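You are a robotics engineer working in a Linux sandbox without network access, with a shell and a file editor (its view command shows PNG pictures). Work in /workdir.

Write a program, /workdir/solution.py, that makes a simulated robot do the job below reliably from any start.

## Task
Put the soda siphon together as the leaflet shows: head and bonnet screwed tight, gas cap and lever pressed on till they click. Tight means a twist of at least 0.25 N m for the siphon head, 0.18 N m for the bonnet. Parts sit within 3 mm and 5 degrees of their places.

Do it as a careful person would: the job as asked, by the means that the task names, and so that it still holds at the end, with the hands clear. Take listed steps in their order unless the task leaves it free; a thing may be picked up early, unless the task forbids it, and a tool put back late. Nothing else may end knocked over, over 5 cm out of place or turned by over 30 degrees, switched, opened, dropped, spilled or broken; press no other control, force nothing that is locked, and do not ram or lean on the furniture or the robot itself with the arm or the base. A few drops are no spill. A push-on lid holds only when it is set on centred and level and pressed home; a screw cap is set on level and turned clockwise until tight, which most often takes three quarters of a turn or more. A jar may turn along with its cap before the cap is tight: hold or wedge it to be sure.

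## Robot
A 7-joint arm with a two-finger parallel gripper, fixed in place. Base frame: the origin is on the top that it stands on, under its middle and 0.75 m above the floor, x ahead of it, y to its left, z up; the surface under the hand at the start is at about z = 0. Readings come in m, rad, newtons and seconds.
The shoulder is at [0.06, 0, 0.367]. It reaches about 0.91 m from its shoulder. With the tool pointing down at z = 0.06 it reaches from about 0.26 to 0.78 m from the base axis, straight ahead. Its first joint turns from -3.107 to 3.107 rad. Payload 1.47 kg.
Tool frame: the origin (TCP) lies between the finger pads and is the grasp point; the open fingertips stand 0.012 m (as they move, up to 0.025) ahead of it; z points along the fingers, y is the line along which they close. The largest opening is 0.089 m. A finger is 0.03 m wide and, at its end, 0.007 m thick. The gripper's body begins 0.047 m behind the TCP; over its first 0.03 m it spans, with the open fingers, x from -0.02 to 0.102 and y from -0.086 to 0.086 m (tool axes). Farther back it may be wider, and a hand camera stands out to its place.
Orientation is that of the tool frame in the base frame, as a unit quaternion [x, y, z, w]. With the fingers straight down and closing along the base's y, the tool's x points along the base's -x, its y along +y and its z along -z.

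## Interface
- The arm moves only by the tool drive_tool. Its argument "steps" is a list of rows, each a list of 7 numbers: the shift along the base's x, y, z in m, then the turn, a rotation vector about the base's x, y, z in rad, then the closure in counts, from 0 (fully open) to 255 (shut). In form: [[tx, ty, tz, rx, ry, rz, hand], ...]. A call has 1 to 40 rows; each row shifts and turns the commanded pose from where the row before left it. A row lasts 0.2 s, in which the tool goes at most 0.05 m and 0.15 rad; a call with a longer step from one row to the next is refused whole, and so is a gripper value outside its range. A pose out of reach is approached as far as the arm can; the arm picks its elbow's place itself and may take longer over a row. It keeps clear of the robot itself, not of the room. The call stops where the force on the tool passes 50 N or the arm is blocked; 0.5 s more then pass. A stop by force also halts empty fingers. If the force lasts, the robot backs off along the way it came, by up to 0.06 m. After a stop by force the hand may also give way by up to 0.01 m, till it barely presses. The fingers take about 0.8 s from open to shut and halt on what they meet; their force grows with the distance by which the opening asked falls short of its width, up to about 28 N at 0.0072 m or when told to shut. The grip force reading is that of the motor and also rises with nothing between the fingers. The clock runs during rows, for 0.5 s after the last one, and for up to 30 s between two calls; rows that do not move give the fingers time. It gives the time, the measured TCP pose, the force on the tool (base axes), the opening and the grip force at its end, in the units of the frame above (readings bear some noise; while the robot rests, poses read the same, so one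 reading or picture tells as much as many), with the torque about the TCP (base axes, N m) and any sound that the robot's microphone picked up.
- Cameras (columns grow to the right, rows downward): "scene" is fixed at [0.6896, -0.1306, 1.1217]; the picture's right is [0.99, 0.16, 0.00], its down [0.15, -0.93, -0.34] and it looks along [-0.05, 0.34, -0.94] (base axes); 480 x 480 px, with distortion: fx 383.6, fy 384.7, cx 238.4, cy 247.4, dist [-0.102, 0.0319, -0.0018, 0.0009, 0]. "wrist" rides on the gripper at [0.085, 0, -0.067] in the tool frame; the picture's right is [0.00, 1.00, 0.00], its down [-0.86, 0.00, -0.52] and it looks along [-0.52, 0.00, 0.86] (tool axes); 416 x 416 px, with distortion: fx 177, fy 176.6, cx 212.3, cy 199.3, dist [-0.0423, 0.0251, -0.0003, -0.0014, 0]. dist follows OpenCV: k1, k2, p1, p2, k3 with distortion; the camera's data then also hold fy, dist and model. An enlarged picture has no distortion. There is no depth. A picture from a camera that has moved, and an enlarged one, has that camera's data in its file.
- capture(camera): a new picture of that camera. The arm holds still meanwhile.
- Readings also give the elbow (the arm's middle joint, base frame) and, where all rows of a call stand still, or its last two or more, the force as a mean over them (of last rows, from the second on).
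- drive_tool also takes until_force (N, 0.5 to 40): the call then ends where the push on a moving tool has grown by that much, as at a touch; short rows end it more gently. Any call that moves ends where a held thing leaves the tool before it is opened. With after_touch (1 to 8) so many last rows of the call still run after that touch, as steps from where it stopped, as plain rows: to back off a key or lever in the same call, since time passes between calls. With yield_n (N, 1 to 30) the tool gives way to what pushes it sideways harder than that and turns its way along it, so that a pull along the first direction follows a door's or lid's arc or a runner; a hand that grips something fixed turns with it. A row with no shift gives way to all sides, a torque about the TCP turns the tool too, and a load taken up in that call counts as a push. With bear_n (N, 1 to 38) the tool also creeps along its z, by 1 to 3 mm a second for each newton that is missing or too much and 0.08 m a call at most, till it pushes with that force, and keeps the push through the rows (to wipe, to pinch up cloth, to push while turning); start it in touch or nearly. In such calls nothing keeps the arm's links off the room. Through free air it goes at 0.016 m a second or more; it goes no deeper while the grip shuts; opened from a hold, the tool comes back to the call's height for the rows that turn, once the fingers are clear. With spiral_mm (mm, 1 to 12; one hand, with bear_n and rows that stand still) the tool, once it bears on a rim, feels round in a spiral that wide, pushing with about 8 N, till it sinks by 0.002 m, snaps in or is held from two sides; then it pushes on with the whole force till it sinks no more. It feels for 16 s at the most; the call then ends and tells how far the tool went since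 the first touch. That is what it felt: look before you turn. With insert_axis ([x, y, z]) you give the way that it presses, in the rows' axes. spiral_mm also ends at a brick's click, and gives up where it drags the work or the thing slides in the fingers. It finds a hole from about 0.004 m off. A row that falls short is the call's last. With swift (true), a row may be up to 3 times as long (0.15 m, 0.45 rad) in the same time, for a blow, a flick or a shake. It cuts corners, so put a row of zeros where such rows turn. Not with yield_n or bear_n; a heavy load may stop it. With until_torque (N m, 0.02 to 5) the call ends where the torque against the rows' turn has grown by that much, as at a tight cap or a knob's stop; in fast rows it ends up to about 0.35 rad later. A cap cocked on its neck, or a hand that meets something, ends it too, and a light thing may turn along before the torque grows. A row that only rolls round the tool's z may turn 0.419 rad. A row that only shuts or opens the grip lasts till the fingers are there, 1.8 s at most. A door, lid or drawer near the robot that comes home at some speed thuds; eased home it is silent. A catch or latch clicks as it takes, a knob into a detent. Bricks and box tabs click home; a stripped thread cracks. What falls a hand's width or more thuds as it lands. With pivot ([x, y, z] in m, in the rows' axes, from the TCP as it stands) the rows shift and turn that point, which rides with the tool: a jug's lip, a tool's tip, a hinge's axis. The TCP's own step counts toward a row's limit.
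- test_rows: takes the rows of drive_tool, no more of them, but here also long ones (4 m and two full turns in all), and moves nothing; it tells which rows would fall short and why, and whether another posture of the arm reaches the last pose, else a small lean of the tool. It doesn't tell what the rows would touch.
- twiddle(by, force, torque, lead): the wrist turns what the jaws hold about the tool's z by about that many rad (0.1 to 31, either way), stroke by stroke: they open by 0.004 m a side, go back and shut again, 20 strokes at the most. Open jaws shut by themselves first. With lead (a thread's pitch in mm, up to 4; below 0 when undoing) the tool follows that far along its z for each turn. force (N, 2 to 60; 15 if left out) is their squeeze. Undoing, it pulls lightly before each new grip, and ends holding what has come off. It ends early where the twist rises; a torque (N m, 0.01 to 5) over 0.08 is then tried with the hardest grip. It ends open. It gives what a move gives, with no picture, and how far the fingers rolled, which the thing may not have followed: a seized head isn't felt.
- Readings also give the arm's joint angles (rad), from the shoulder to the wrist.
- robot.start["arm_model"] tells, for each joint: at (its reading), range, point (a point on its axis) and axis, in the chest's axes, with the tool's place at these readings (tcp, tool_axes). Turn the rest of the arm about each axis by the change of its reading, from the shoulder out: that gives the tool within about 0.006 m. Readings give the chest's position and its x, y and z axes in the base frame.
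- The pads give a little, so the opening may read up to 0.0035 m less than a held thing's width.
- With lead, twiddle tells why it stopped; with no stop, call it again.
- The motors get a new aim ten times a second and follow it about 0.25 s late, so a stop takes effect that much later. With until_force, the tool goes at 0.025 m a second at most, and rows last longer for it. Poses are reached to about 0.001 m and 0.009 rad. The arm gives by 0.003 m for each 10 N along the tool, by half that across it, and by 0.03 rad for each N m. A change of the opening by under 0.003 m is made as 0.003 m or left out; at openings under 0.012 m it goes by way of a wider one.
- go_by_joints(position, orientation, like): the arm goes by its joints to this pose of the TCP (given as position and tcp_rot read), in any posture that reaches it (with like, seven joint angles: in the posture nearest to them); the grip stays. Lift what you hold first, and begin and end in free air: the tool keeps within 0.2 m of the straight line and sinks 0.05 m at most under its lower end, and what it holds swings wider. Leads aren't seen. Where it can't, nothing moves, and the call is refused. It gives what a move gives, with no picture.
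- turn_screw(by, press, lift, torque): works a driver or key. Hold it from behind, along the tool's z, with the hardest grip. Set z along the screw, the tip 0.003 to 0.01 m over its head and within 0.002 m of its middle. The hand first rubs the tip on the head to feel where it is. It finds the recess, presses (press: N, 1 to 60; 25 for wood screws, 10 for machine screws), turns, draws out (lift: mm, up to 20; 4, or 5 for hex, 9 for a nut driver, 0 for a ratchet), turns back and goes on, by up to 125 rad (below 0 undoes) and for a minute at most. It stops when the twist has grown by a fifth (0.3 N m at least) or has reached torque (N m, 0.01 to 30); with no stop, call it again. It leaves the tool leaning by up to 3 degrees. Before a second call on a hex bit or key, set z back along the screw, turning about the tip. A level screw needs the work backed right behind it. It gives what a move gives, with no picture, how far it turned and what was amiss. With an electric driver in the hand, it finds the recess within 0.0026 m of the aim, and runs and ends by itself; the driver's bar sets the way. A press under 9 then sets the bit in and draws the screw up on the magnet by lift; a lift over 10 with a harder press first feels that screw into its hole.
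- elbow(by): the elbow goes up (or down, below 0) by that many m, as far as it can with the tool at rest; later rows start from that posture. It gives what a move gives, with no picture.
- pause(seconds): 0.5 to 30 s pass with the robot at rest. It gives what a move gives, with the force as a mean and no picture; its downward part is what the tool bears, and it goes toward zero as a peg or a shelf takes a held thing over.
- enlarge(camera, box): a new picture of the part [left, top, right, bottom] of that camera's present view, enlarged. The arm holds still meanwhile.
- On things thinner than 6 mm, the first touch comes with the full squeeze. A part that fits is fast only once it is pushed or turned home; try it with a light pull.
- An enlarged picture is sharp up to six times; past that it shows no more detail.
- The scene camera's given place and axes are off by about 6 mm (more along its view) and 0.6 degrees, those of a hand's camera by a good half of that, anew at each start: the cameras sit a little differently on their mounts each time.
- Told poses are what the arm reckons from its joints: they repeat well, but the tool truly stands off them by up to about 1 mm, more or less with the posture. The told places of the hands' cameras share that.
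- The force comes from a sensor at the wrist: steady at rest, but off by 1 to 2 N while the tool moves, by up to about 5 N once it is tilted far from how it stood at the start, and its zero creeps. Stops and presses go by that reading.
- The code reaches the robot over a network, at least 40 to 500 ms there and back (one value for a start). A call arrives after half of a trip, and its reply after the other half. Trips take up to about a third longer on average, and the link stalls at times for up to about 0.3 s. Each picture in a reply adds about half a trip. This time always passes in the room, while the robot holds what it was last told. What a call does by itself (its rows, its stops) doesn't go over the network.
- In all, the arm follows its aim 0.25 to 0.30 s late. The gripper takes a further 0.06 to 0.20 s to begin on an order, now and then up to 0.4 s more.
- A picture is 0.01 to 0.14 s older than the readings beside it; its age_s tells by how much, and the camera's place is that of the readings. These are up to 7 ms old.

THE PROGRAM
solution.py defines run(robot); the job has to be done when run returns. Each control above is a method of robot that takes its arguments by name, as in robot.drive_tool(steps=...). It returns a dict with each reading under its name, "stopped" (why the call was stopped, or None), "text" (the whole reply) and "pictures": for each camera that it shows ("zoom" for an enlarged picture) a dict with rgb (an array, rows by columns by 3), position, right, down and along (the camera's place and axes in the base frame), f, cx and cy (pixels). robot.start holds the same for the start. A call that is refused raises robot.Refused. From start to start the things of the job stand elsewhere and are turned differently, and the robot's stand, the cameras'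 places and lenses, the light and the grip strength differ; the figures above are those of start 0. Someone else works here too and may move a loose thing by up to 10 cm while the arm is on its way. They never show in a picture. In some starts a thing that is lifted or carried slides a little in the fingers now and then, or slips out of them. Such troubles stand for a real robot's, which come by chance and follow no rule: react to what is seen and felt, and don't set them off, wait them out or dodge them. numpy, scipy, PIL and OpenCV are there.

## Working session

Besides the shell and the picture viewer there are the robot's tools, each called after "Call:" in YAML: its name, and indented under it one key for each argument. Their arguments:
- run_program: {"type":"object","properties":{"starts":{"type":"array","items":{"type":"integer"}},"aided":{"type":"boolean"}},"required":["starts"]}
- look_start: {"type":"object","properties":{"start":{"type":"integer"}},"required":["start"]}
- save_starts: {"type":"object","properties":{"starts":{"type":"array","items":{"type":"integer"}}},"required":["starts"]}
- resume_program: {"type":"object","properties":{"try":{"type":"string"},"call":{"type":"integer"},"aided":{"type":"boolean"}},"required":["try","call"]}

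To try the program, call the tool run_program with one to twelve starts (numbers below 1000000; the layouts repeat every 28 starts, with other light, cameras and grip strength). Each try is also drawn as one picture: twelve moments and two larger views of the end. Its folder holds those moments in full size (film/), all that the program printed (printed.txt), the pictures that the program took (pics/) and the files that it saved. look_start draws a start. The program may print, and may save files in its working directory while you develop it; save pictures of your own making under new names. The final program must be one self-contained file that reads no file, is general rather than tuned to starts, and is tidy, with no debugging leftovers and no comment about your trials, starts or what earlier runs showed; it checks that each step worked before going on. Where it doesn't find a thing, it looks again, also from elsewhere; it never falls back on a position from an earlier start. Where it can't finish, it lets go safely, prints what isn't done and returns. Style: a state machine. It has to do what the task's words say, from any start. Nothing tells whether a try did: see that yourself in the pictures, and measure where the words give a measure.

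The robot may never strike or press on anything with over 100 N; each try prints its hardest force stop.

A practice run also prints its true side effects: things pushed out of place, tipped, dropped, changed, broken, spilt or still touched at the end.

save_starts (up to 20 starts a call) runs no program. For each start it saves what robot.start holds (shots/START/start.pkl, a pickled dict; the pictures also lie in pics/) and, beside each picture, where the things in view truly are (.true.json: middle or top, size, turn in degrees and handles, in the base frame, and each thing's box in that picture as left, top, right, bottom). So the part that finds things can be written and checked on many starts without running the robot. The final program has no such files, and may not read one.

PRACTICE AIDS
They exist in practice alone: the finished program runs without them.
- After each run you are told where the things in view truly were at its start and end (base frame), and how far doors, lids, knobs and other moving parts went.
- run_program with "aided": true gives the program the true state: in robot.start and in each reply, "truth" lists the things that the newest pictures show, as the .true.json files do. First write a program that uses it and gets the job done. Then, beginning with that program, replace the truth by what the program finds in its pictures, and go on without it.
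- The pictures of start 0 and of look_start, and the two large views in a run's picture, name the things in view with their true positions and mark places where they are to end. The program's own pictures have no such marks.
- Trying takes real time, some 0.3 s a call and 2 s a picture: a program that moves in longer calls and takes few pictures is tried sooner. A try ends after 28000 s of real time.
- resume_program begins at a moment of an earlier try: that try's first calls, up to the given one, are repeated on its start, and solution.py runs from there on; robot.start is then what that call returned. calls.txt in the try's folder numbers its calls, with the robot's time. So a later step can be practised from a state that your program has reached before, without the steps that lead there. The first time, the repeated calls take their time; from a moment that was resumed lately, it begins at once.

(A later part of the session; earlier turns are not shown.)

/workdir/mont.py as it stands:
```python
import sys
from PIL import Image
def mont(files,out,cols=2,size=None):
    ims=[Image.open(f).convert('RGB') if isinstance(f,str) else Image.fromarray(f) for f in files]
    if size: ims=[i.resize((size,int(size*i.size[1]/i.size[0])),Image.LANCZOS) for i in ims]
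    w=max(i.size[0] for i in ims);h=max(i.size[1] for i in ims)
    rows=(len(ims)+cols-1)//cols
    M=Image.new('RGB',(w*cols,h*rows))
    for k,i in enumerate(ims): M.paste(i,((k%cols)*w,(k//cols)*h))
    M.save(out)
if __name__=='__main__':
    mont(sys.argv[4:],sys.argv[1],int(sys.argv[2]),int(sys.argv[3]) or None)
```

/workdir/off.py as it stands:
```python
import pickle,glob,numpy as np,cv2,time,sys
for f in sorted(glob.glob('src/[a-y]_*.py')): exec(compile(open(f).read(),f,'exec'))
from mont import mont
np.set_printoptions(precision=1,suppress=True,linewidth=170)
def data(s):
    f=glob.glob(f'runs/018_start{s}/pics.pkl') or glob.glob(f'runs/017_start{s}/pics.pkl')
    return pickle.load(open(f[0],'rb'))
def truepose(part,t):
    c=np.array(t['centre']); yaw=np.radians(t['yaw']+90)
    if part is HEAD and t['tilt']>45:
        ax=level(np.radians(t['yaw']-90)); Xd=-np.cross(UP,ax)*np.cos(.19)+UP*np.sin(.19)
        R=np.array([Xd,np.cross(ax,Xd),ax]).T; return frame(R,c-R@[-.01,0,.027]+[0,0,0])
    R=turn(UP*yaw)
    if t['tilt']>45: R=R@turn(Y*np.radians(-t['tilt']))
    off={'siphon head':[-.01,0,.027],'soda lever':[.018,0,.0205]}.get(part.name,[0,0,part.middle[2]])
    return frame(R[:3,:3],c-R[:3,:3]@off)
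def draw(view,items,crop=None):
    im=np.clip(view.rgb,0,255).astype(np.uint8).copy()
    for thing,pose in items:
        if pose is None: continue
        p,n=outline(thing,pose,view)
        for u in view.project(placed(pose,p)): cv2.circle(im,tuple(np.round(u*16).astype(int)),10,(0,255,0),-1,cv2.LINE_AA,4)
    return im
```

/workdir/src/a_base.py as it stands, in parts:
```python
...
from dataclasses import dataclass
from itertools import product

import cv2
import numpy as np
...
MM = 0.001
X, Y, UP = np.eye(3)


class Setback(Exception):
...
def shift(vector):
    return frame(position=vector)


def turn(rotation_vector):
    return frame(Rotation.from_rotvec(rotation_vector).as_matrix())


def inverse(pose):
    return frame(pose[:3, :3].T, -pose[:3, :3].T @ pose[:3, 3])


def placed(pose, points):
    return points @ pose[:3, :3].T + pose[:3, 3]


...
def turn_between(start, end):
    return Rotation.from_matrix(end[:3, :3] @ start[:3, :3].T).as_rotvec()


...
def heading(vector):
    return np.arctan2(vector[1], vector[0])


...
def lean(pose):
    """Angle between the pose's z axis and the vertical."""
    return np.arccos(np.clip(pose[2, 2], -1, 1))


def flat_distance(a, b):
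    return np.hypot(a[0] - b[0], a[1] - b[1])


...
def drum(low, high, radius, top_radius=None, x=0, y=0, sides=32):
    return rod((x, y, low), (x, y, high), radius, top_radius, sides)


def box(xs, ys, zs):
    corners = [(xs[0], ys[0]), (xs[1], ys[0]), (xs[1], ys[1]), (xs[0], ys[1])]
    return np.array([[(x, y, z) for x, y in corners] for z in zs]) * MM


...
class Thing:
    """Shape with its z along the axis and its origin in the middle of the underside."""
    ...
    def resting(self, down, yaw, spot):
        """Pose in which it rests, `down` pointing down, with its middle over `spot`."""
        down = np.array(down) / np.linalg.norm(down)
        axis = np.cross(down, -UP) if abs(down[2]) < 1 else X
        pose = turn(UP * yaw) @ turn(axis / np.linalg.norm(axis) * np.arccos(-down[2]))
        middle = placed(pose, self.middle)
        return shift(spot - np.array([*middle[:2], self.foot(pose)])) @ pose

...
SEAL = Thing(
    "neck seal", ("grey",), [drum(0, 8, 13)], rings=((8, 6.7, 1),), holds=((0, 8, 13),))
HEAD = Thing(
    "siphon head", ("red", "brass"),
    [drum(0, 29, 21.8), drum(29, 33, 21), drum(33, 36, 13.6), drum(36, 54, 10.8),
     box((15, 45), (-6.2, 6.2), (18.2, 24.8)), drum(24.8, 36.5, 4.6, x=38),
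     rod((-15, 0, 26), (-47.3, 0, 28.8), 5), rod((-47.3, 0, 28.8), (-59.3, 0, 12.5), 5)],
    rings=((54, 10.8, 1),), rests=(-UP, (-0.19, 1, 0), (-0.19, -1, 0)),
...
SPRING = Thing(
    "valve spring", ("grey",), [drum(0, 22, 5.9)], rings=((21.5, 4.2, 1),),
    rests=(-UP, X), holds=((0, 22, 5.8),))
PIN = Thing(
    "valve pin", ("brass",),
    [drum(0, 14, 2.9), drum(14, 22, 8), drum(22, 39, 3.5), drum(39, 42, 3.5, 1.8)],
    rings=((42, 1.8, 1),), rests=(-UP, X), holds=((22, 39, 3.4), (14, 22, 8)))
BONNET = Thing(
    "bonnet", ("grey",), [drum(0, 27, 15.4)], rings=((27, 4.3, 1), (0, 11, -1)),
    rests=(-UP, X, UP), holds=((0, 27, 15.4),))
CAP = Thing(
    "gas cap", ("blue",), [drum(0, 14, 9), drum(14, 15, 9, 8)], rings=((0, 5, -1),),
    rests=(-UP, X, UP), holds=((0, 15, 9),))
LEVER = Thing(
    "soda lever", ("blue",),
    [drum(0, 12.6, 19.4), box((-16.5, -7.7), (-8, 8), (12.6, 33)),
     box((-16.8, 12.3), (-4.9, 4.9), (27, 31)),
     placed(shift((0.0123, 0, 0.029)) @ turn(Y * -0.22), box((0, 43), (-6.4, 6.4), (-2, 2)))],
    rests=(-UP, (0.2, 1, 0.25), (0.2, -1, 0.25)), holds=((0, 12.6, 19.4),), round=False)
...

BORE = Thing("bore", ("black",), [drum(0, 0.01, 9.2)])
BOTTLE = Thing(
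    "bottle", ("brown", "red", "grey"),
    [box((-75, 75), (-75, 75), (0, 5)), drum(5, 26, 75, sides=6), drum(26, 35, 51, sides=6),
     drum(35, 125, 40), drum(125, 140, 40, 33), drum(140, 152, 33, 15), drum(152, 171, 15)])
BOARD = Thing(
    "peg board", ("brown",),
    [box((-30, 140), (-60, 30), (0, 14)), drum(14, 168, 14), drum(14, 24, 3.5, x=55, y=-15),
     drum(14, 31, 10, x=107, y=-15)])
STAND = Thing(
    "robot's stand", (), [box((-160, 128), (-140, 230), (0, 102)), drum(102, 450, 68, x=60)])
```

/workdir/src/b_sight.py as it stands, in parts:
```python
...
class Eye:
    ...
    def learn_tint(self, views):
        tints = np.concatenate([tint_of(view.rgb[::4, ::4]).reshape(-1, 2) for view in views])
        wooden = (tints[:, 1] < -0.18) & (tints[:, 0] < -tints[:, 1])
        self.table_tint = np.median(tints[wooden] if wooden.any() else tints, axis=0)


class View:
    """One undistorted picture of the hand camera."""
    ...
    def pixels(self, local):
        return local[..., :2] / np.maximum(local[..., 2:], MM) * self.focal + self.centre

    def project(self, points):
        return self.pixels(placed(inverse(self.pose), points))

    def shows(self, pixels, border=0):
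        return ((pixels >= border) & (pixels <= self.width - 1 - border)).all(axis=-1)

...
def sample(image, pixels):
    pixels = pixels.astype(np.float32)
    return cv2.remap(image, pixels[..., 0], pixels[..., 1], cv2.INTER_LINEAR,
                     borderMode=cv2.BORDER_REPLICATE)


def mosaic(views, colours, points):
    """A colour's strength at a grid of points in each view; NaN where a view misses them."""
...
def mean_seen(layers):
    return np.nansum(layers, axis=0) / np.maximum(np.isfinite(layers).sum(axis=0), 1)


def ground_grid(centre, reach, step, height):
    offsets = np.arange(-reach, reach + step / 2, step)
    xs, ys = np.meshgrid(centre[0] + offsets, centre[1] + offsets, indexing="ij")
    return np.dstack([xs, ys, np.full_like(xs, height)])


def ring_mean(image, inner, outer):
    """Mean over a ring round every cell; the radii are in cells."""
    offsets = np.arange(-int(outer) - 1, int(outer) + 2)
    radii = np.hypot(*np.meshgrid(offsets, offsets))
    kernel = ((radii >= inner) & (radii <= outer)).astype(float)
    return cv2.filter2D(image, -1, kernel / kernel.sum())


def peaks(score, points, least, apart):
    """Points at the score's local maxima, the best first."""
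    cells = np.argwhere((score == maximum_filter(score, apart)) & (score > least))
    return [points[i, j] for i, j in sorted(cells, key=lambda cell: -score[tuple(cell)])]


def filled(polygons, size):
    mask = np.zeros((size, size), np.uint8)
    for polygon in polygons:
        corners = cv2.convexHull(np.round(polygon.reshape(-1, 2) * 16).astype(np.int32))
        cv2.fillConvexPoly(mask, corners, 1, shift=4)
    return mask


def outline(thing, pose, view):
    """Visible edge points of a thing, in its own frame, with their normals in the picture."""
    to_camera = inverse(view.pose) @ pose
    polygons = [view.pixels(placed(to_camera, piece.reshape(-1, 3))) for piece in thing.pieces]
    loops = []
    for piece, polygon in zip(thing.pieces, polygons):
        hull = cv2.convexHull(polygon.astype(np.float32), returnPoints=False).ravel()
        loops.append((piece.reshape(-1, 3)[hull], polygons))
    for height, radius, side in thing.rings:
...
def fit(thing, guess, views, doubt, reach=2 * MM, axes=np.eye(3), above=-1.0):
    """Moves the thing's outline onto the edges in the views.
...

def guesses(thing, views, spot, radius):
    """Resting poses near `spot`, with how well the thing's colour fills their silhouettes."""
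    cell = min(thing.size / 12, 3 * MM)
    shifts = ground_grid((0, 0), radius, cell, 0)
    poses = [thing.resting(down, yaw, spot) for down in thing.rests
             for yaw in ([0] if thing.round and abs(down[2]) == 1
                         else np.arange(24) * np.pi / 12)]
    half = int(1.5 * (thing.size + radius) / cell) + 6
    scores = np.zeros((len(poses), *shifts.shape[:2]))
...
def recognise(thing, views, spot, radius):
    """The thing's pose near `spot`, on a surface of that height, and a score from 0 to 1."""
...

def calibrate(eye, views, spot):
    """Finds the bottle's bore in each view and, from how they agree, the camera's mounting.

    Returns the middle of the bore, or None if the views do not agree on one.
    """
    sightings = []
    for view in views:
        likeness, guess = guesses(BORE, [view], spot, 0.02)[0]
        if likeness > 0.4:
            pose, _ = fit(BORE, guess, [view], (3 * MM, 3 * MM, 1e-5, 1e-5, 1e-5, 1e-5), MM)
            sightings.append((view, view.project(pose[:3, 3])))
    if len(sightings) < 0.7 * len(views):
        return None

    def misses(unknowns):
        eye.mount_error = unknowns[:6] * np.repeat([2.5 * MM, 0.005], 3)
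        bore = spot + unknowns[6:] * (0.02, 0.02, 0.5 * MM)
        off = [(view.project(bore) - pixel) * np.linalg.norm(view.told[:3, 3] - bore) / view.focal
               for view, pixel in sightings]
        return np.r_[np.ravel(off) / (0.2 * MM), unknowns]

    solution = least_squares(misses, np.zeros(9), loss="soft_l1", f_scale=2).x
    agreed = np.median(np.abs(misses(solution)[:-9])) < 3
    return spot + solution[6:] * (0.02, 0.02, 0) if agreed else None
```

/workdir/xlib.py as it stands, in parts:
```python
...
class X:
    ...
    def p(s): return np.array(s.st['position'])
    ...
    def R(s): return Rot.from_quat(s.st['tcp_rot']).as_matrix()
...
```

View /workdir/v/a.png

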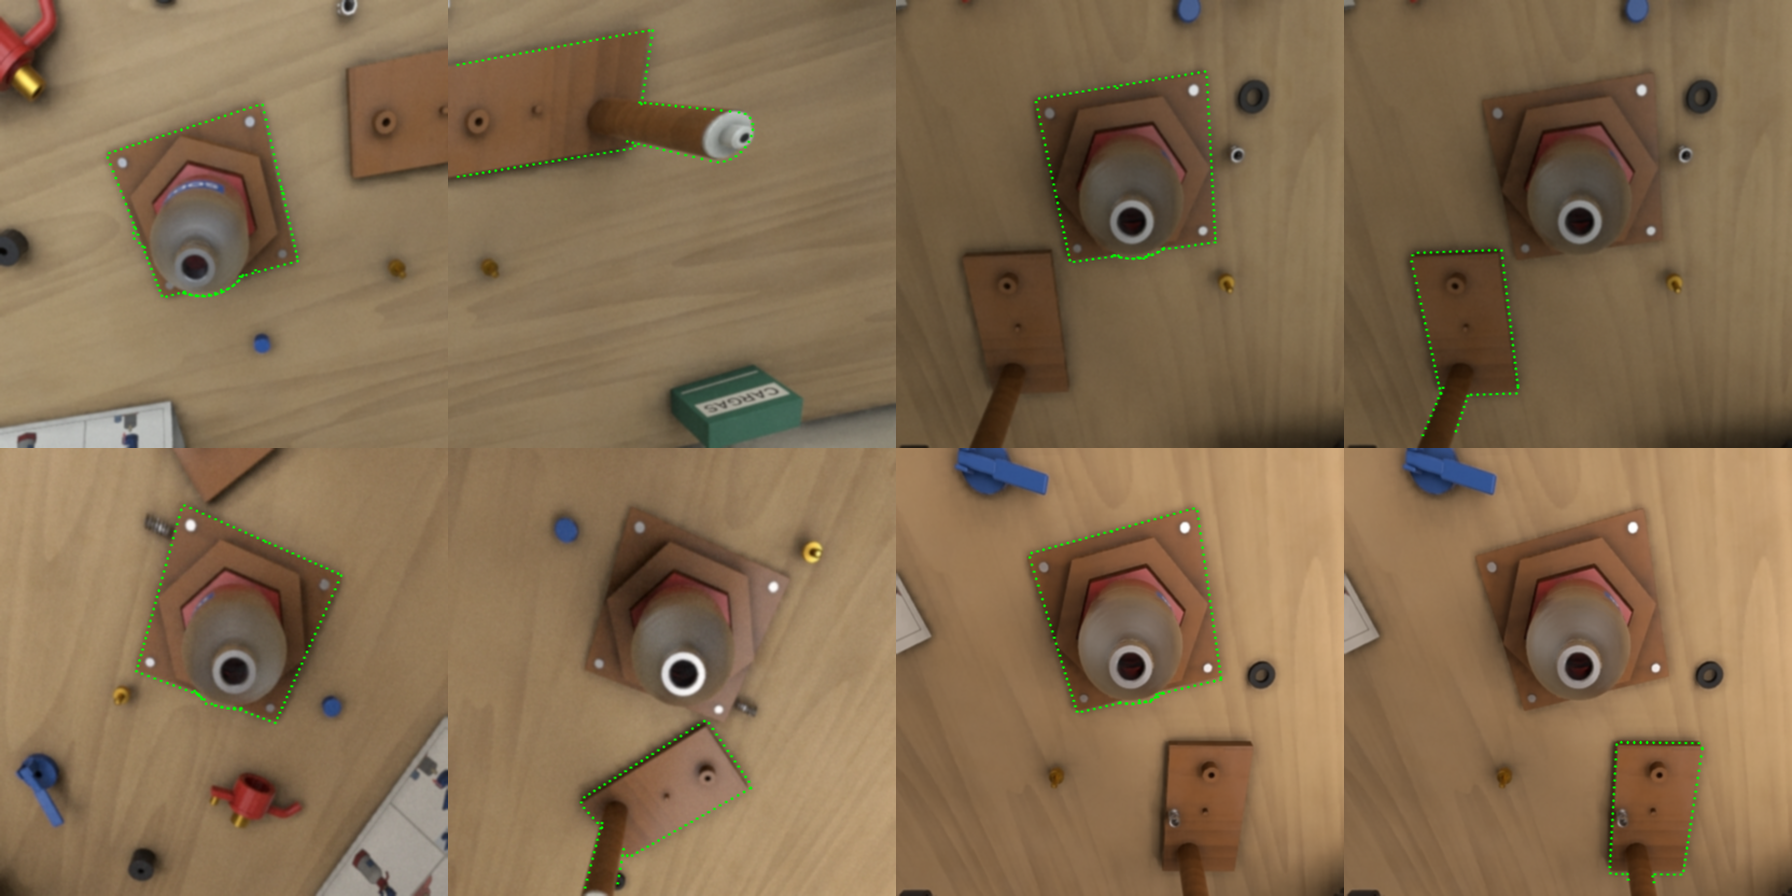

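```bash
cd /workdir && python3 - <<'EOF'
s=open('src/a_base.py').read()
i=s.index('BORE = Thing')
s=s[:i]+'''BORE = Thing("bore", ("black",), [drum(0, 0.01, 9.2)])
HOLDER = Thing("holder", (), [drum(5, 26, 72, sides=6)])
BOTTLE = Thing(
    "bottle", ("brown", "red"),
    [box((-75, 75), (-75, 75), (0, 5)), *HOLDER.pieces, drum(26, 35, 49, sides=6),
     drum(35, 140, 40), drum(140, 152, 33), drum(152, 171, 15)])
BOARD = Thing(
    "peg board", ("brown",),
    [box((-30, 140), (-60, 30), (0, 14)), drum(14, 168, 14), drum(14, 24, 3.5, x=55, y=-15),
     drum(14, 31, 10, x=107, y=-15)])
STAND = Thing(
    "robot's stand", (), [box((-160, 128), (-140, 230), (0, 102)), drum(102, 450, 68, x=60)])
'''
open('src/a_base.py','w').write(s)
EOF
cat > src/c_table.py <<'EOF'


# ----------------------------------------------------------------------------- the table

BORE_HEIGHT = 0.170
POST_HEIGHT = 0.168
UNKNOWN_HEIGHT = 0.28       # the leaflet and whatever else hides the table count as this tall


def bottle_spots(views):
    """Places where a grey column stands on a brown plate with bare table round it."""
    ground = ground_grid((0.5, 0), 0.55, 5 * MM, 0.015)
    plate = mean_seen(mosaic(views, BOTTLE.colours, ground))
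    table = mean_seen(mosaic(views, ("table",), ground))
    column = np.mean([mean_seen(mosaic(views, ("grey",), ground + UP * height))
                      for height in (0.09, 0.12, 0.15)], axis=0)
    score = ring_mean(plate, 9, 14) * ring_mean(table, 22, 27) * ring_mean(column, 0, 4)
    return [np.array([*spot[:2], BORE_HEIGHT]) for spot in peaks(score, ground, 0.1, 15)[:3]]


def find_base(thing, views, ground, colour, bonus):
    """Pose of a thing whose flat base shows in `colour`, with its origin where `bonus` is high."""
    cell, options = ground[1, 0, 0] - ground[0, 0, 0], []
    half = int(0.18 / cell)
    for yaw in np.radians(np.arange(0, 360, 5)):
        base = placed(turn(UP * yaw), thing.pieces[0])[..., [1, 0]] / cell + half
        inside = filled([base], 2 * half + 1)
        band = cv2.dilate(inside, np.ones((7, 7), np.uint8)) - inside
        score = cv2.filter2D(colour, -1, inside / inside.sum() - band / band.sum()) + bonus
        options.append((score.max(), yaw, ground.reshape(-1, 3)[score.argmax()]))
    _, yaw, spot = max(options, key=lambda option: option[0])
    guess = shift(spot * (1, 1, 0)) @ turn(UP * yaw)
    return fit(thing, guess, views, (5 * MM, 5 * MM, 1e-5, 1e-5, 1e-5, 0.1), 5 * MM)[0]


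class Relief:
    """Heights of obstacles on a millimetre grid, each widened by a margin."""
    CORNER, CELLS = np.array([-0.4, -1.0]), (1600, 2000)

    def __init__(self, prisms, margin):
        self.heights = np.zeros(self.CELLS, np.uint16)
        for polygon, top in sorted(prisms, key=lambda prism: prism[1]):
            corners = [np.round((polygon - self.CORNER)[:, ::-1] / MM).astype(np.int32)]
            cv2.fillPoly(self.heights, corners, round(top / MM))
            cv2.polylines(self.heights, corners, True, round(top / MM), max(1, int(2 * margin / MM)))

    def at(self, points):
        cells = np.round((points[..., :2] - self.CORNER) / MM).astype(int)
        cells = np.clip(cells, 0, np.subtract(self.CELLS, 1))
        return self.heights[cells[..., 0], cells[..., 1]] * MM

    def clearance(self, points):
        return (points[..., 2] - self.at(points)).min(axis=-1)


def prisms_of(pieces, pose):
    corners = [placed(pose, piece.reshape(-1, 3)).astype(np.float32) for piece in pieces]
    return [(cv2.convexHull(points[:, :2].copy())[:, 0], points[:, 2].max()) for points in corners]


class Table:
    """Where everything stands, as made out from pictures taken all round above the bottle."""
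    CELL = 2 * MM

    def __init__(self, views, bore):
        self.bore, self.parts = bore, {}
        self.grid = ground_grid(bore, 0.56, self.CELL, 0)
        self.fixtures = {STAND: np.eye(4)}
        self.find_fixtures(views)
        self.ground = Relief([prisms_of(thing.pieces, self.fixtures[thing])[0]
                              for thing in (BOTTLE, BOARD)], 0)
        self.map_room(views)

    def find_fixtures(self, views):
        grid = self.grid[::2, ::2]
        off_bottle = np.linalg.norm((grid - self.bore)[..., :2], axis=2)
        plate = mean_seen(mosaic(views, BOTTLE.colours, grid + UP * 0.005))
        square = find_base(BOTTLE, views, grid, plate, -off_bottle / self.CELL)
        square[:2, 3] = self.bore[:2]
        self.fixtures[BOTTLE] = max(
            (square, square @ turn(UP * np.pi / 2)),
            key=lambda pose: fit(HOLDER, pose, views, np.full(6, 1e-3))[1])
        brown = [mean_seen(mosaic(views, BOARD.colours, grid + UP * height))
                 for height in (0.014, 0.06, 0.09, 0.12, 0.15)]
        post = np.mean(brown[1:], axis=0)
        self.fixtures[BOARD] = find_base(BOARD, views, grid, brown[0], post / 2 - (off_bottle < 0.1))

    def map_room(self, views):
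        """Marks the bare table, and walls in what looks like neither table, wood nor floor."""
        def ever(*colours):
            return np.nan_to_num(mosaic(views, colours, self.grid)).max(axis=0) > 0.5

        def tidied(mask, operation, radius):
            disc = cv2.getStructuringElement(cv2.MORPH_ELLIPSE, (int(2 * radius / self.CELL),) * 2)
            return cv2.morphologyEx(mask.astype(np.uint8), operation, disc)

        self.bare = tidied(ever("table"), cv2.MORPH_OPEN, 0.008)
        self.top = tidied(tidied(self.bare, cv2.MORPH_OPEN, 0.015), cv2.MORPH_CLOSE, 0.09)
        unknown = tidied(~ever("table", "brown", "red"), cv2.MORPH_CLOSE, 0.005)
        unknown = tidied(unknown & (self.ground.at(self.grid) == 0), cv2.MORPH_OPEN, 0.03)
        contours = cv2.findContours(unknown, cv2.RETR_EXTERNAL, cv2.CHAIN_APPROX_SIMPLE)[0]
        self.unknown = [(self.grid[contour[:, 0, 1], contour[:, 0, 0], :2], UNKNOWN_HEIGHT)
                        for contour in contours]

    def prisms(self, without=None):
        things = {**self.fixtures, **self.parts}
        return self.unknown + [prism for thing, pose in things.items() if thing is not without
                               for prism in prisms_of(thing.pieces, pose)]

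    def below(self, point):
        """The spot under `point` on the table, the plate or the board."""
        return np.array([*point[:2], self.ground.at(point)])

    def search(self, part, views):
        """The best sighting of a loose part in these views, or None."""
        fixed = self.fixtures[BOTTLE]
        screws = [prism for x, y in product((-63, 63), repeat=2)
                  for prism in prisms_of([drum(0, 30, 4, x=x, y=y)], fixed)]
        vacant = Relief(self.prisms(without=part) + screws, 0).at(self.grid) <= self.ground.at(self.grid)
        radius = max(hold[2] for hold in part.holds) * MM / self.CELL
        points = self.grid + UP * (self.ground.at(self.grid)[..., None] + min(part.middle[2], 0.015))
        colour = mean_seen(mosaic(views, part.colours[:1], points))
        score = ring_mean(colour, 0, radius) - 0.7 * ring_mean(colour, radius + 4, radius + 9)
        sightings = [recognise(part, views, self.below(spot), part.size / 3 + 6 * MM)
                     for spot in peaks(score * vacant * self.top, self.grid, 0.08, 13)[:5]]
        pose, score = max(sightings, key=lambda sighting: sighting[1], default=(None, 0))
        return pose, score
EOF
cat > t7.py <<'EOF'
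from off import *
for s in (map(int,sys.argv[1:]) if sys.argv[1:] else range(20)):
    P=data(s); eye=Eye(); T=P[-1]['truth']
    V=lambda tag:[View(p,eye) for p in P if p['tag']==tag]
    eye.learn_tint(V('over'))
    B=np.array([*T['siphon bottle']['centre'][:2],0])
    bore=calibrate(eye,V('neck'),B+[.004,-.003,.170]); t0=time.time()
    S=V('survey'); tb=Table(S,bore); t1=time.time()
    t=T['peg board']; R=turn(UP*np.radians(t['yaw'])); bp=shift(np.array([*t['centre'][:2],0]))@R@shift((-.055,.015,0))
    o=f"{s} hex {(np.degrees(heading(tb.fixtures[BOTTLE][:,0]))-T['siphon bottle']['yaw']+90)%180-90:.0f} board {flat_distance(tb.fixtures[BOARD][:,3],bp[:,3])*1000:.1f} {np.degrees(turn_between(bp,tb.fixtures[BOARD])[2]):.1f} |"
    for part in (HEAD,LEVER,BONNET,SEAL,CAP,PIN,SPRING):
        pose,sc=tb.search(part,S)
        if pose is None: o+=f" {part.name[-4:]} NONE"; continue
        tb.parts[part]=pose
        tp=truepose(part,T[part.name]); d=(placed(pose,part.middle)-placed(tp,part.middle))*1000
        o+=f" {part.name[-4:]} {sc:.2f} {np.hypot(*d[:2]):.0f}"+(f" A{np.degrees(np.arccos(min(1,pose[:3,2]@tp[:3,2]))):.0f}" if pose[:3,2]@tp[:3,2]<.99 else '')
    print(o,f'{t1-t0:.1f}+{time.time()-t1:.1f}s')
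    im=np.dstack([np.minimum(Relief(tb.prisms(),0).at(tb.grid)**.5*480,255),tb.bare*100,tb.top*150]).astype(np.uint8); cv2.imwrite(f'v/map{s}.png',im[...,::-1])
EOF
export OMP_NUM_THREADS=1; (python3 t7.py 0 1 2 3 4 5 6 7 8 9 > v/o1 2>&1 &  python3 t7.py 10 11 12 13 14 15 16 17 18 19 > v/o2 2>&1; wait); cat v/o1 v/o2
```

```text
0 hex -90 board 2.1 0.3 | head 0.69 1 ever 0.72 2 nnet 0.38 251 A88 seal 0.70 1  cap 0.65 2 A88  pin 0.59 3 ring 0.55 2 2.4+9.4s
1 hex -90 board 114.3 -179.7 | head 0.78 1 ever 0.80 1 nnet 0.47 3 A92 seal 0.67 1  cap 0.63 1 A92  pin 0.73 1 ring 0.67 1 3.2+6.9s
2 hex 90 board 113.7 179.9 | head 0.71 1 ever 0.81 1 nnet 0.75 0 seal 0.84 0  cap 0.76 2  pin 0.70 1 ring 0.79 1 3.8+9.1s
3 hex -90 board 114.9 -179.4 | head 0.78 1 ever 0.75 1 nnet 0.45 3 A89 seal 0.85 1  cap 0.62 1 A90  pin 0.82 1 ring 0.49 1 3.4+8.9s
4 hex 90 board 113.6 -179.9 | head 0.82 3 ever 0.73 2 nnet 0.41 2 A89 seal 0.82 0  cap 0.75 1  pin 0.59 576 ring 0.60 1 3.4+8.8s
5 hex -90 board 116.7 179.6 | head 0.76 3 ever 0.72 2 nnet 0.60 3 seal 0.65 4  cap 0.64 2 A88  pin 0.81 3 ring 0.60 3 3.7+11.6s
6 hex -90 board 1.4 -0.8 | head 0.77 2 ever 0.78 1 nnet 0.51 638 A91 seal 0.81 1  cap 0.64 1 A88  pin 0.71 2 ring 0.71 1 3.7+10.2s
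7 hex -90 board 2.1 -0.3 | head 0.72 2 ever 0.79 1 nnet 0.47 2 A89 seal 0.61 2  cap 0.74 1 A90  pin 0.73 2 ring 0.75 1 3.2+9.1s
8 hex 90 board 111.7 -179.7 | head 0.77 2 ever 0.76 1 nnet 0.67 1 seal 0.73 1  cap 0.56 1 A89  pin 0.69 0 ring 0.71 1 3.6+11.6s
9 hex -90 board 114.4 179.9 | head 0.70 2 ever 0.64 2 nnet 0.45 3 A89 seal 0.40 743  cap 0.71 1  pin 0.77 1 ring 0.59 1 2.2+6.9s
10 hex 90 board 0.2 0.4 | head 0.78 2 ever 0.69 2 nnet 0.41 5 A88 seal 0.57 3  cap 0.63 3 A93  pin 0.82 1 ring 0.56 3 2.6+6.9s
11 hex 90 board 2.4 -0.3 | head 0.80 1 ever 0.72 2 nnet 0.67 410 A91 seal 0.32 1030  cap 0.75 1  pin 0.78 2 ring 0.54 3 2.9+7.7s
12 hex 90 board 116.4 -179.8 | head 0.79 2 ever 0.78 2 nnet 0.42 2 A89 seal 0.81 2  cap 0.81 1  pin 0.79 2 ring 0.68 2 3.3+10.8s
13 hex -90 board 113.1 -179.7 | head 0.63 0 ever 0.72 1 nnet 0.48 3 A89 seal 0.75 1  cap 0.63 2 A88  pin 0.70 2 ring 0.65 1 3.4+11.0s
14 hex 90 board 1.2 -0.1 | head 0.79 1 ever 0.74 1 nnet 0.51 673 A87 seal 0.83 1  cap 0.77 1  pin 0.77 1 ring 0.65 1 3.5+10.2s
15 hex -90 board 115.4 -179.4 | head 0.77 4 ever 0.74 2 nnet 0.51 709 A88 seal 0.81 1  cap 0.68 4 A91  pin 0.68 1 ring 0.72 1 3.5+10.7s
16 hex -90 board 111.5 -179.3 | head 0.79 2 ever 0.71 1 nnet 0.42 1 A89 seal 0.61 1  cap 0.62 3 A88  pin 0.79 2 ring 0.65 2 3.5+8.9s
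17 hex -90 board 112.9 179.9 | head 0.62 1 ever 0.68 2 nnet 0.76 0 seal 0.81 2  cap 0.57 1 A93  pin 0.73 1 ring 0.54 1 3.9+10.4s
18 hex 90 board 1.7 -0.4 | head 0.73 1 ever 0.65 2 nnet 0.49 683 A91 seal 0.59 2  cap 0.72 1  pin 0.72 1 ring 0.41 2 3.1+10.6s
19 hex -90 board 1.8 0.2 | head 0.72 4 ever 0.70 3 nnet 0.37 3 A89 seal 0.82 2  cap 0.60 2 A90  pin 0.56 2 ring 0.63 1 2.4+7.9s
```

```bash
cd /workdir && cat > t8.py <<'EOF'
from off import *
ims=[]
part={p.name[-3:]:p for p in PARTS}[sys.argv[1]]; tag=sys.argv[2]
for s in map(int,sys.argv[3:]):
    P=data(s); eye=Eye(); T=P[-1]['truth']
    V=lambda tag:[View(p,eye) for p in P if p['tag']==tag]
    eye.learn_tint(V('over'))
    B=np.array([*T['siphon bottle']['centre'][:2],0])
    bore=calibrate(eye,V('neck'),B+[.004,-.003,.170])
    tp=truepose(part,T[part.name]); c=placed(tp,part.middle)
    S=[v for v in V(tag if tag=='survey' else part.name) if v.shows(v.project(c),12)]
    pose,sup=fit(part,tp,S,(5*MM,5*MM,.3*MM,.01,.01,.2))
    G=guesses(part,S,c*[1,1,0],.01)
    print(s,len(S),round(sup,2),(placed(pose,part.middle)-c)*1000,[(round(l,2),round(np.degrees(lean(g)))) for l,g in G[:2]+[x for x in G if lean(x[1])<.1]])
    for v in S[:2]:
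        u=v.project(c); h=int(v.focal*part.size*1.8/np.linalg.norm(v.pose[:3,3]-c))
        for im in (draw(v,[]),draw(v,[(part,pose)]),(np.dstack([v.colour(part.colours)]*3)*255).astype(np.uint8)):
            ims.append(cv2.getRectSubPix(im,(2*h,2*h),tuple(map(float,u))))
mont(ims,'v/a.png',6,220)
EOF
python3 t8.py net survey 0 1 3 6 11 18
```

```text
0 3 0.56 [-0.5 -0.8 -0. ] [(np.float64(0.69), 90), (np.float64(0.69), 90), (np.float64(0.63), 0)]
1 4 0.73 [-0.   0.5  0.3] [(np.float64(0.72), 90), (np.float64(0.72), 90), (np.float64(0.7), 0)]
3 5 0.73 [ 0.4  1.1 -0.1] [(np.float64(0.73), 90), (np.float64(0.73), 90), (np.float64(0.69), 0)]
6 3 0.88 [-0.2  0.2 -0.1] [(np.float64(0.68), 90), (np.float64(0.68), 90), (np.float64(0.62), 0)]
11 3 0.66 [ 0.3  2.5 -0.1] [(np.float64(0.68), 90), (np.float64(0.68), 90), (np.float64(0.63), 0)]
18 5 0.67 [-0.6 -0.8  0.3] [(np.float64(0.71), 90), (np.float64(0.71), 90), (np.float64(0.68), 0)]
```

View /workdir/v/a.png

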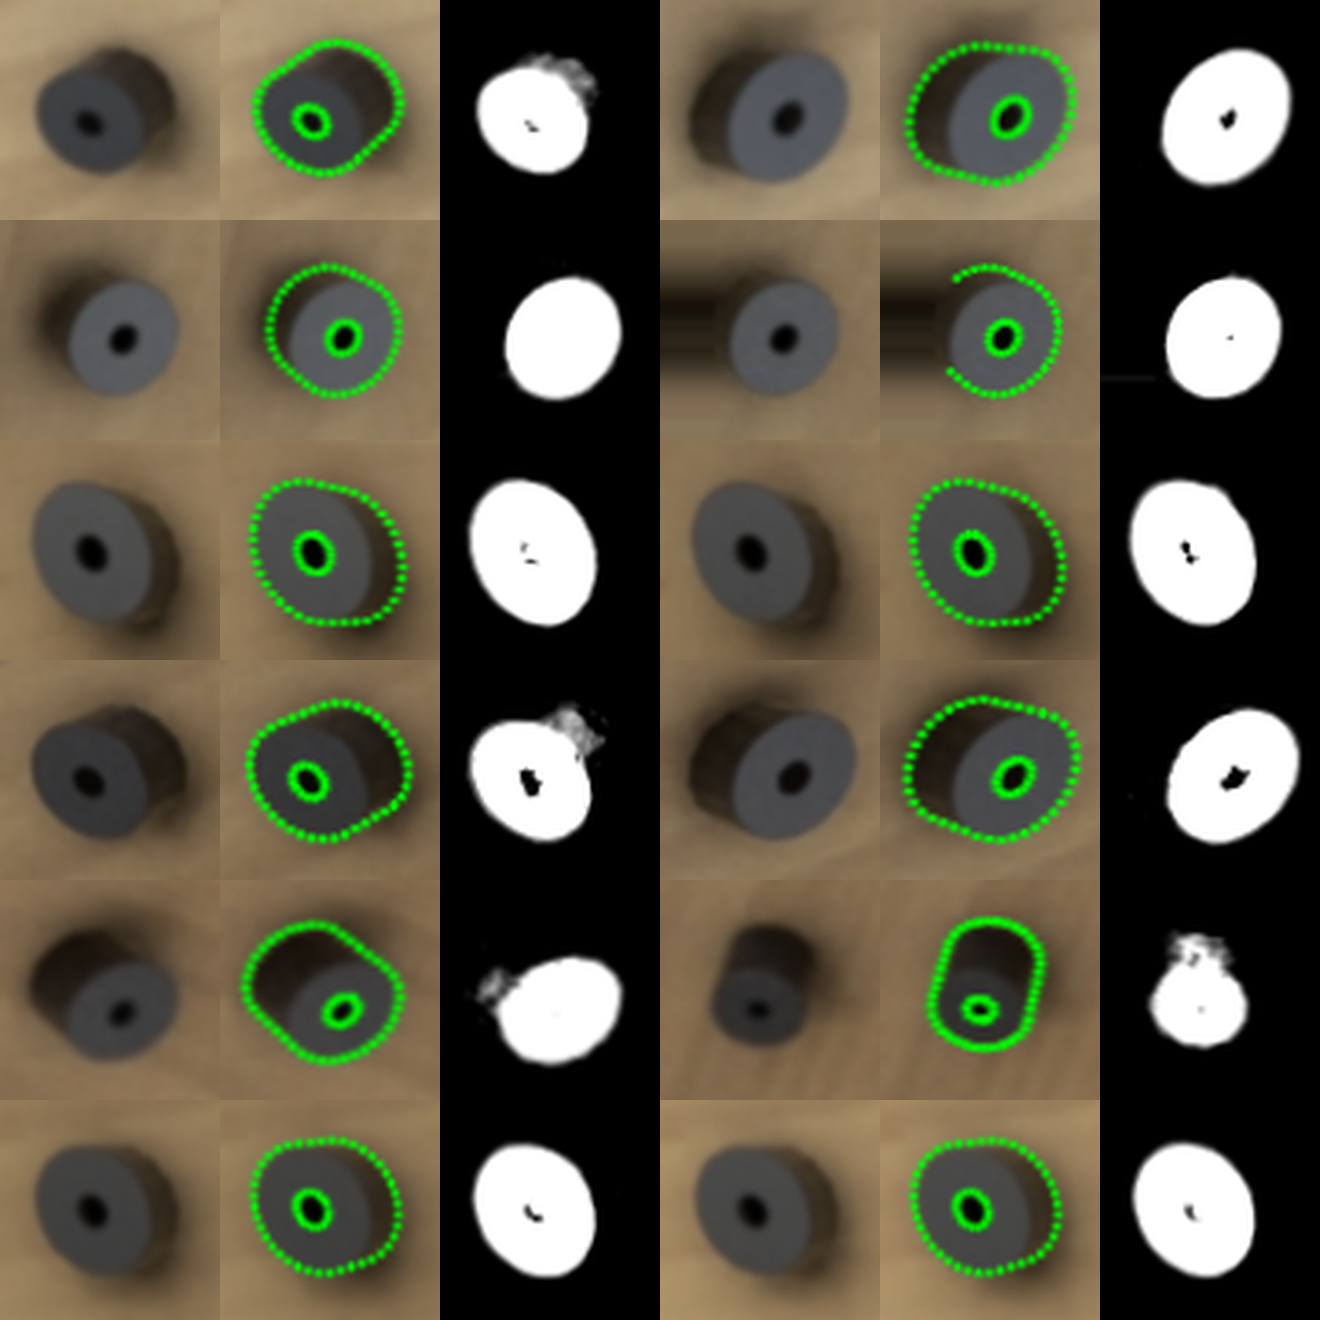

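```bash
cd /workdir && python3 - <<'EOF'
s=open('src/b_sight.py').read()
a=s.index('def guesses'); b=s.index('def calibrate')
s=s[:a]+'''def guesses(thing, down, views, spot, radius):
    """Poses resting on one side near `spot`, by how well its colour fills their silhouettes."""
    cell = min(thing.size / 12, 3 * MM)
    shifts = ground_grid((0, 0), radius, cell, 0)
    yaws = [0] if thing.round and abs(down[2]) == 1 else np.arange(24) * np.pi / 12
    poses = [thing.resting(down, yaw, spot) for yaw in yaws]
    half = int(1.5 * (thing.size + radius) / cell) + 6
    scores = np.zeros((len(poses), *shifts.shape[:2]))
    for view in views:
        camera = inverse(view.pose)
        scale = placed(camera, spot)[2] / view.focal / cell
        origin = view.project(spot) * scale - half
        colour = cv2.GaussianBlur(view.colour(thing.colours), (0, 0), 0.5 / scale)
        window = cv2.warpAffine(colour, np.c_[np.eye(2) * scale, -origin], (2 * half, 2 * half))
        moves = (view.project(spot + shifts) - view.project(spot)) * scale
        for score, pose in zip(scores, poses):
            polygons = [view.pixels(placed(camera @ pose, piece)).reshape(-1, 2) * scale - origin
                        for piece in thing.pieces]
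            corner = np.floor(np.concatenate(polygons).min(axis=0)) - 4
            size = int((np.concatenate(polygons) - corner).max()) + 5
            inside = filled([polygon - corner for polygon in polygons], size)
            match = cv2.filter2D(window, -1, template(inside), anchor=(0, 0),
                                 borderType=cv2.BORDER_CONSTANT)
            score += sample(match, corner + moves) / len(views)
    found = [(score.max(), shift(shifts.reshape(-1, 3)[score.argmax()]) @ pose)
             for score, pose in zip(scores, poses)]
    return distinct(found, 2)


def recognise(thing, views, spot, radius):
    """A score from 0 to 1 and the pose of the thing near `spot`, on a surface of that height."""
    views = [view for view in views if view.shows(view.project(spot), 12)]
    sightings = [(0.0, None)]
    for down in thing.rests if views else ():
        for likeness, guess in guesses(thing, down, views, spot, radius):
            if likeness > 0.15:
                tilt = 0.01 if abs(down[2]) == 1 else 0.06
                pose, support = fit(thing, guess, views, (5 * MM, 5 * MM, MM, tilt, tilt, 0.2),
                                    reach=np.clip(thing.size / 8, 2 * MM, 6 * MM))
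                usual = 1.0 if down[2] == -1 or thing is HEAD else 0.85
                sightings.append((usual * np.sqrt(likeness) * support, pose))
    return max(sightings, key=first)


'''+s[b:]
s=s.replace('''def outline(''','''def template(mask):
    """Filter that responds to a patch of this shape with nothing round it."""
    band = cv2.dilate(mask, np.ones((7, 7), np.uint8)) - mask
    return mask / mask.sum() - 0.8 * band / band.sum()


def distinct(options, count):
    """The best of (score, pose) options that are turned well apart from each other."""
    chosen = []
    for score, pose in sorted(options, key=first, reverse=True):
        if all(np.linalg.norm(turn_between(pose, other)) > 0.6 for _, other in chosen):
            chosen.append((score, pose))
    return chosen[:count]


def outline(''')
s=s.replace("guesses(BORE, [view], spot, 0.02)[0]","guesses(BORE, -UP, [view], spot, 0.025)[0]")
open('src/b_sight.py','w').write(s)

s=open('src/a_base.py').read()
s=s.replace("from itertools import product\n","from itertools import product\nfrom operator import itemgetter\n").replace("X, Y, UP = np.eye(3)\n","X, Y, UP = np.eye(3)\nfirst = itemgetter(0)\n")
s=s.replace('"bonnet", ("grey",), [drum(0, 27, 15.4)], rings=((27, 4.3, 1), (0, 11, -1)),\n    rests','"bonnet", ("grey", "black"), [drum(0, 27, 15.1)],\n    rings=((27, 4.3, 1), (27, 15.1, 1), (0, 11, -1)), rests')
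s=s.replace('''HOLDER = Thing("holder", (), [drum(5, 26, 72, sides=6)])''','''HOLDER = Thing("holder", (), [drum(5, 26, 72, sides=6)])
POST = Thing("post", (), [drum(14, 168, 14), drum(168, 171, 13)], rings=((171, 13, 1), (184, 3, 1)))''')
s=s.replace("[box((-30, 140), (-60, 30), (0, 14)), drum(14, 168, 14), drum(14, 24, 3.5, x=55, y=-15),\n     drum(14, 31, 10, x=107, y=-15)]","[box((-85, 85), (-45, 45), (0, 14)), *POST.pieces, drum(14, 24, 3.5), drum(14, 31, 10, x=52)]")
s=s.replace('[drum(14, 168, 14), drum(168, 171, 13)], rings=((171, 13, 1), (184, 3, 1)))','[drum(14, 168, 14, x=-55, y=15)])')
open('src/a_base.py','w').write(s)

s=open('src/c_table.py').read()
a=s.index('def find_base'); b=s.index('class Relief')
s=s[:a]+'''def find_base(thing, telltale, views, grid, allowed):
    """Pose of a thing by its flat base; a piece on that base tells which way round it is."""
    colour = mean_seen(mosaic(views, thing.colours, grid + UP * thing.pieces[0][1, 0, 2]))
    cell, options = grid[1, 0, 0] - grid[0, 0, 0], []
    half = int(0.11 / cell)
    for yaw in np.radians(np.arange(0, 360, 5)):
        base = placed(turn(UP * yaw), thing.pieces[0])[..., [1, 0]] / cell + half
        score = cv2.filter2D(colour, -1, template(filled([base], 2 * half + 1))) * allowed
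        options.append((score.max(), shift(grid.reshape(-1, 3)[score.argmax()]) @ turn(UP * yaw)))
    options = distinct(options, 4)
    doubt = (5 * MM, 5 * MM, 1e-5, 1e-5, 1e-5, 0.1)
    poses = [fit(thing, guess, views, doubt, 5 * MM)[0] for score, guess in options
             if score >= 0.9 * options[0][0]]
    return max(poses, key=lambda pose: fit(telltale, pose, views, np.full(6, MM))[1])


'''+s[b:]
a=s.index('    def find_fixtures'); b=s.index('    def map_room')
s=s[:a]+s[b:]
s=s.replace('''        self.fixtures = {STAND: np.eye(4)}
        self.find_fixtures(views)
''','''        coarse = self.grid[::2, ::2]
        away = np.linalg.norm((coarse - bore)[..., :2], axis=2)
        self.fixtures = {STAND: np.eye(4),
                         BOTTLE: find_base(BOTTLE, HOLDER, views, coarse, away < 3 * MM),
                         BOARD: find_base(BOARD, POST, views, coarse, away > 0.11)}
''')
s=s.replace('''        pose, score = max(sightings, key=lambda sighting: sighting[1], default=(None, 0))
        return pose, score''','''        return max(sightings, key=first, default=(0.0, None))''')
s=s.replace("part.colours[:1]","part.colours")
s=s.replace("self.top = tidied(tidied(self.bare, cv2.MORPH_OPEN, 0.015), cv2.MORPH_CLOSE, 0.09)","""count, labels, stats, _ = cv2.connectedComponentsWithStats(self.bare)
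        largest = np.argwhere(labels == 1 + stats[1:, cv2.CC_STAT_AREA].argmax())
        self.top = filled([largest[:, ::-1]], len(self.grid))""")
open('src/c_table.py','w').write(s)
s=open('t7.py').read()
s=s.replace("pose,sc=tb","sc,pose=tb").replace("@shift((-.055,.015,0))","").replace("-T['siphon bottle']['yaw']+90)%180-90","-T['siphon bottle']['yaw'])%180-90")
open('t7.py','w').write(s)
EOF
cat > t7.sh <<'EOF'
export OMP_NUM_THREADS=1; (python3 t7.py 0 1 2 3 4 5 6 7 8 9 > v/o1 2>&1 &  python3 t7.py 10 11 12 13 14 15 16 17 18 19 > v/o2 2>&1; wait); cat v/o1 v/o2
EOF
sh t7.sh; python3 -c "
from mont import mont
mont([f'v/map{s}.png' for s in range(20)],'v/a.png',5,300)"
```

```text
0 hex -0 board 1.2 0.1 | head 0.75 2 ever 0.79 2 nnet 0.78 2 seal 0.82 1  cap 0.78 2  pin 0.60 2 ring 0.62 1 4.5+12.8s
1 hex 0 board 0.8 0.6 | head 0.77 1 ever 0.74 1 nnet 0.79 0 seal 0.66 1  cap 0.65 1  pin 0.70 0 ring 0.61 0 4.8+10.9s
2 hex -0 board 0.4 -0.1 | head 0.70 1 ever 0.81 1 nnet 0.86 0 seal 0.83 0  cap 0.75 2  pin 0.63 1 ring 0.79 0 4.6+9.9s
3 hex -0 board 0.9 0.5 | head 0.77 1 ever 0.74 1 nnet 0.80 1 seal 0.85 1  cap 0.70 514  pin 0.82 1 ring 0.52 1 4.5+12.1s
4 hex -0 board 1.1 0.1 | head 0.81 3 ever 0.74 2 nnet 0.86 2 seal 0.82 0  cap 0.74 1  pin 0.58 1 ring 0.61 1 4.6+11.8s
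5 hex -0 board 1.5 -0.5 | head 0.77 3 ever 0.75 3 nnet 0.80 3 seal 0.69 3  cap 0.76 3  pin 0.81 3 ring 0.63 2 3.3+11.8s
6 hex 0 board 2.5 -1.3 | head 0.77 2 ever 0.77 1 nnet 0.88 0 seal 0.81 1  cap 0.82 1  pin 0.73 2 ring 0.71 1 4.5+12.5s
7 hex 0 board 1.9 -0.3 | head 0.69 1 ever 0.78 0 nnet 0.84 1 seal 0.55 3  cap 0.61 1 A90  pin 0.72 3 ring 0.76 1 4.0+10.9s
8 hex -0 board 2.3 0.3 | head 0.75 2 ever 0.76 0 nnet 0.80 1 seal 0.71 1  cap 0.73 1  pin 0.66 0 ring 0.70 1 4.2+11.7s
9 hex 0 board 1.2 -0.0 | head 0.70 2 ever 0.59 2 nnet 0.54 2 seal 0.39 1  cap 0.70 1  pin 0.77 1 ring 0.57 2 4.8+9.4s
10 hex -0 board 0.4 0.3 | head 0.75 3 ever 0.70 2 nnet 0.67 3 seal 0.57 3  cap 0.71 2  pin 0.79 1 ring 0.57 2 4.8+12.7s
11 hex -0 board 2.5 -0.3 | head 0.79 1 ever 0.71 2 nnet 0.75 3 seal 0.28 633  cap 0.76 1  pin 0.80 2 ring 0.44 751 A165 3.9+12.5s
12 hex -0 board 2.4 0.4 | head 0.80 2 ever 0.76 2 nnet 0.81 2 seal 0.82 2  cap 0.77 1  pin 0.81 2 ring 0.69 2 3.5+13.6s
13 hex 0 board 1.3 0.4 | head 0.63 0 ever 0.72 0 nnet 0.88 1 seal 0.75 1  cap 0.77 2  pin 0.69 2 ring 0.61 0 4.1+12.9s
14 hex -0 board 1.2 -0.1 | head 0.79 1 ever 0.75 0 nnet 0.87 1 seal 0.83 1  cap 0.77 1  pin 0.65 1 ring 0.59 1 4.3+11.5s
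15 hex 0 board 1.6 0.1 | head 0.77 4 ever 0.70 2 nnet 0.82 4 seal 0.82 1  cap 0.76 4  pin 0.69 1 ring 0.75 1 4.5+12.1s
16 hex 0 board 2.7 0.7 | head 0.74 2 ever 0.64 2 nnet 0.76 2 seal 0.55 0  cap 0.56 5  pin 0.72 1 ring 0.52 1 4.6+11.2s
17 hex 0 board 1.5 -0.1 | head 0.63 1 ever 0.71 3 nnet 0.88 1 seal 0.82 2  cap 0.72 1  pin 0.74 1 ring 0.52 3 4.7+10.7s
18 hex -0 board 1.3 -0.4 | head 0.71 2 ever 0.64 1 nnet 0.80 1 seal 0.57 3  cap 0.72 1  pin 0.69 1 ring 0.42 2 4.8+13.3s
19 hex 0 board 1.8 0.1 | head 0.71 4 ever 0.71 3 nnet 0.78 2 seal 0.79 2  cap 0.69 2  pin 0.48 3 ring 0.59 2 4.3+12.7s
```

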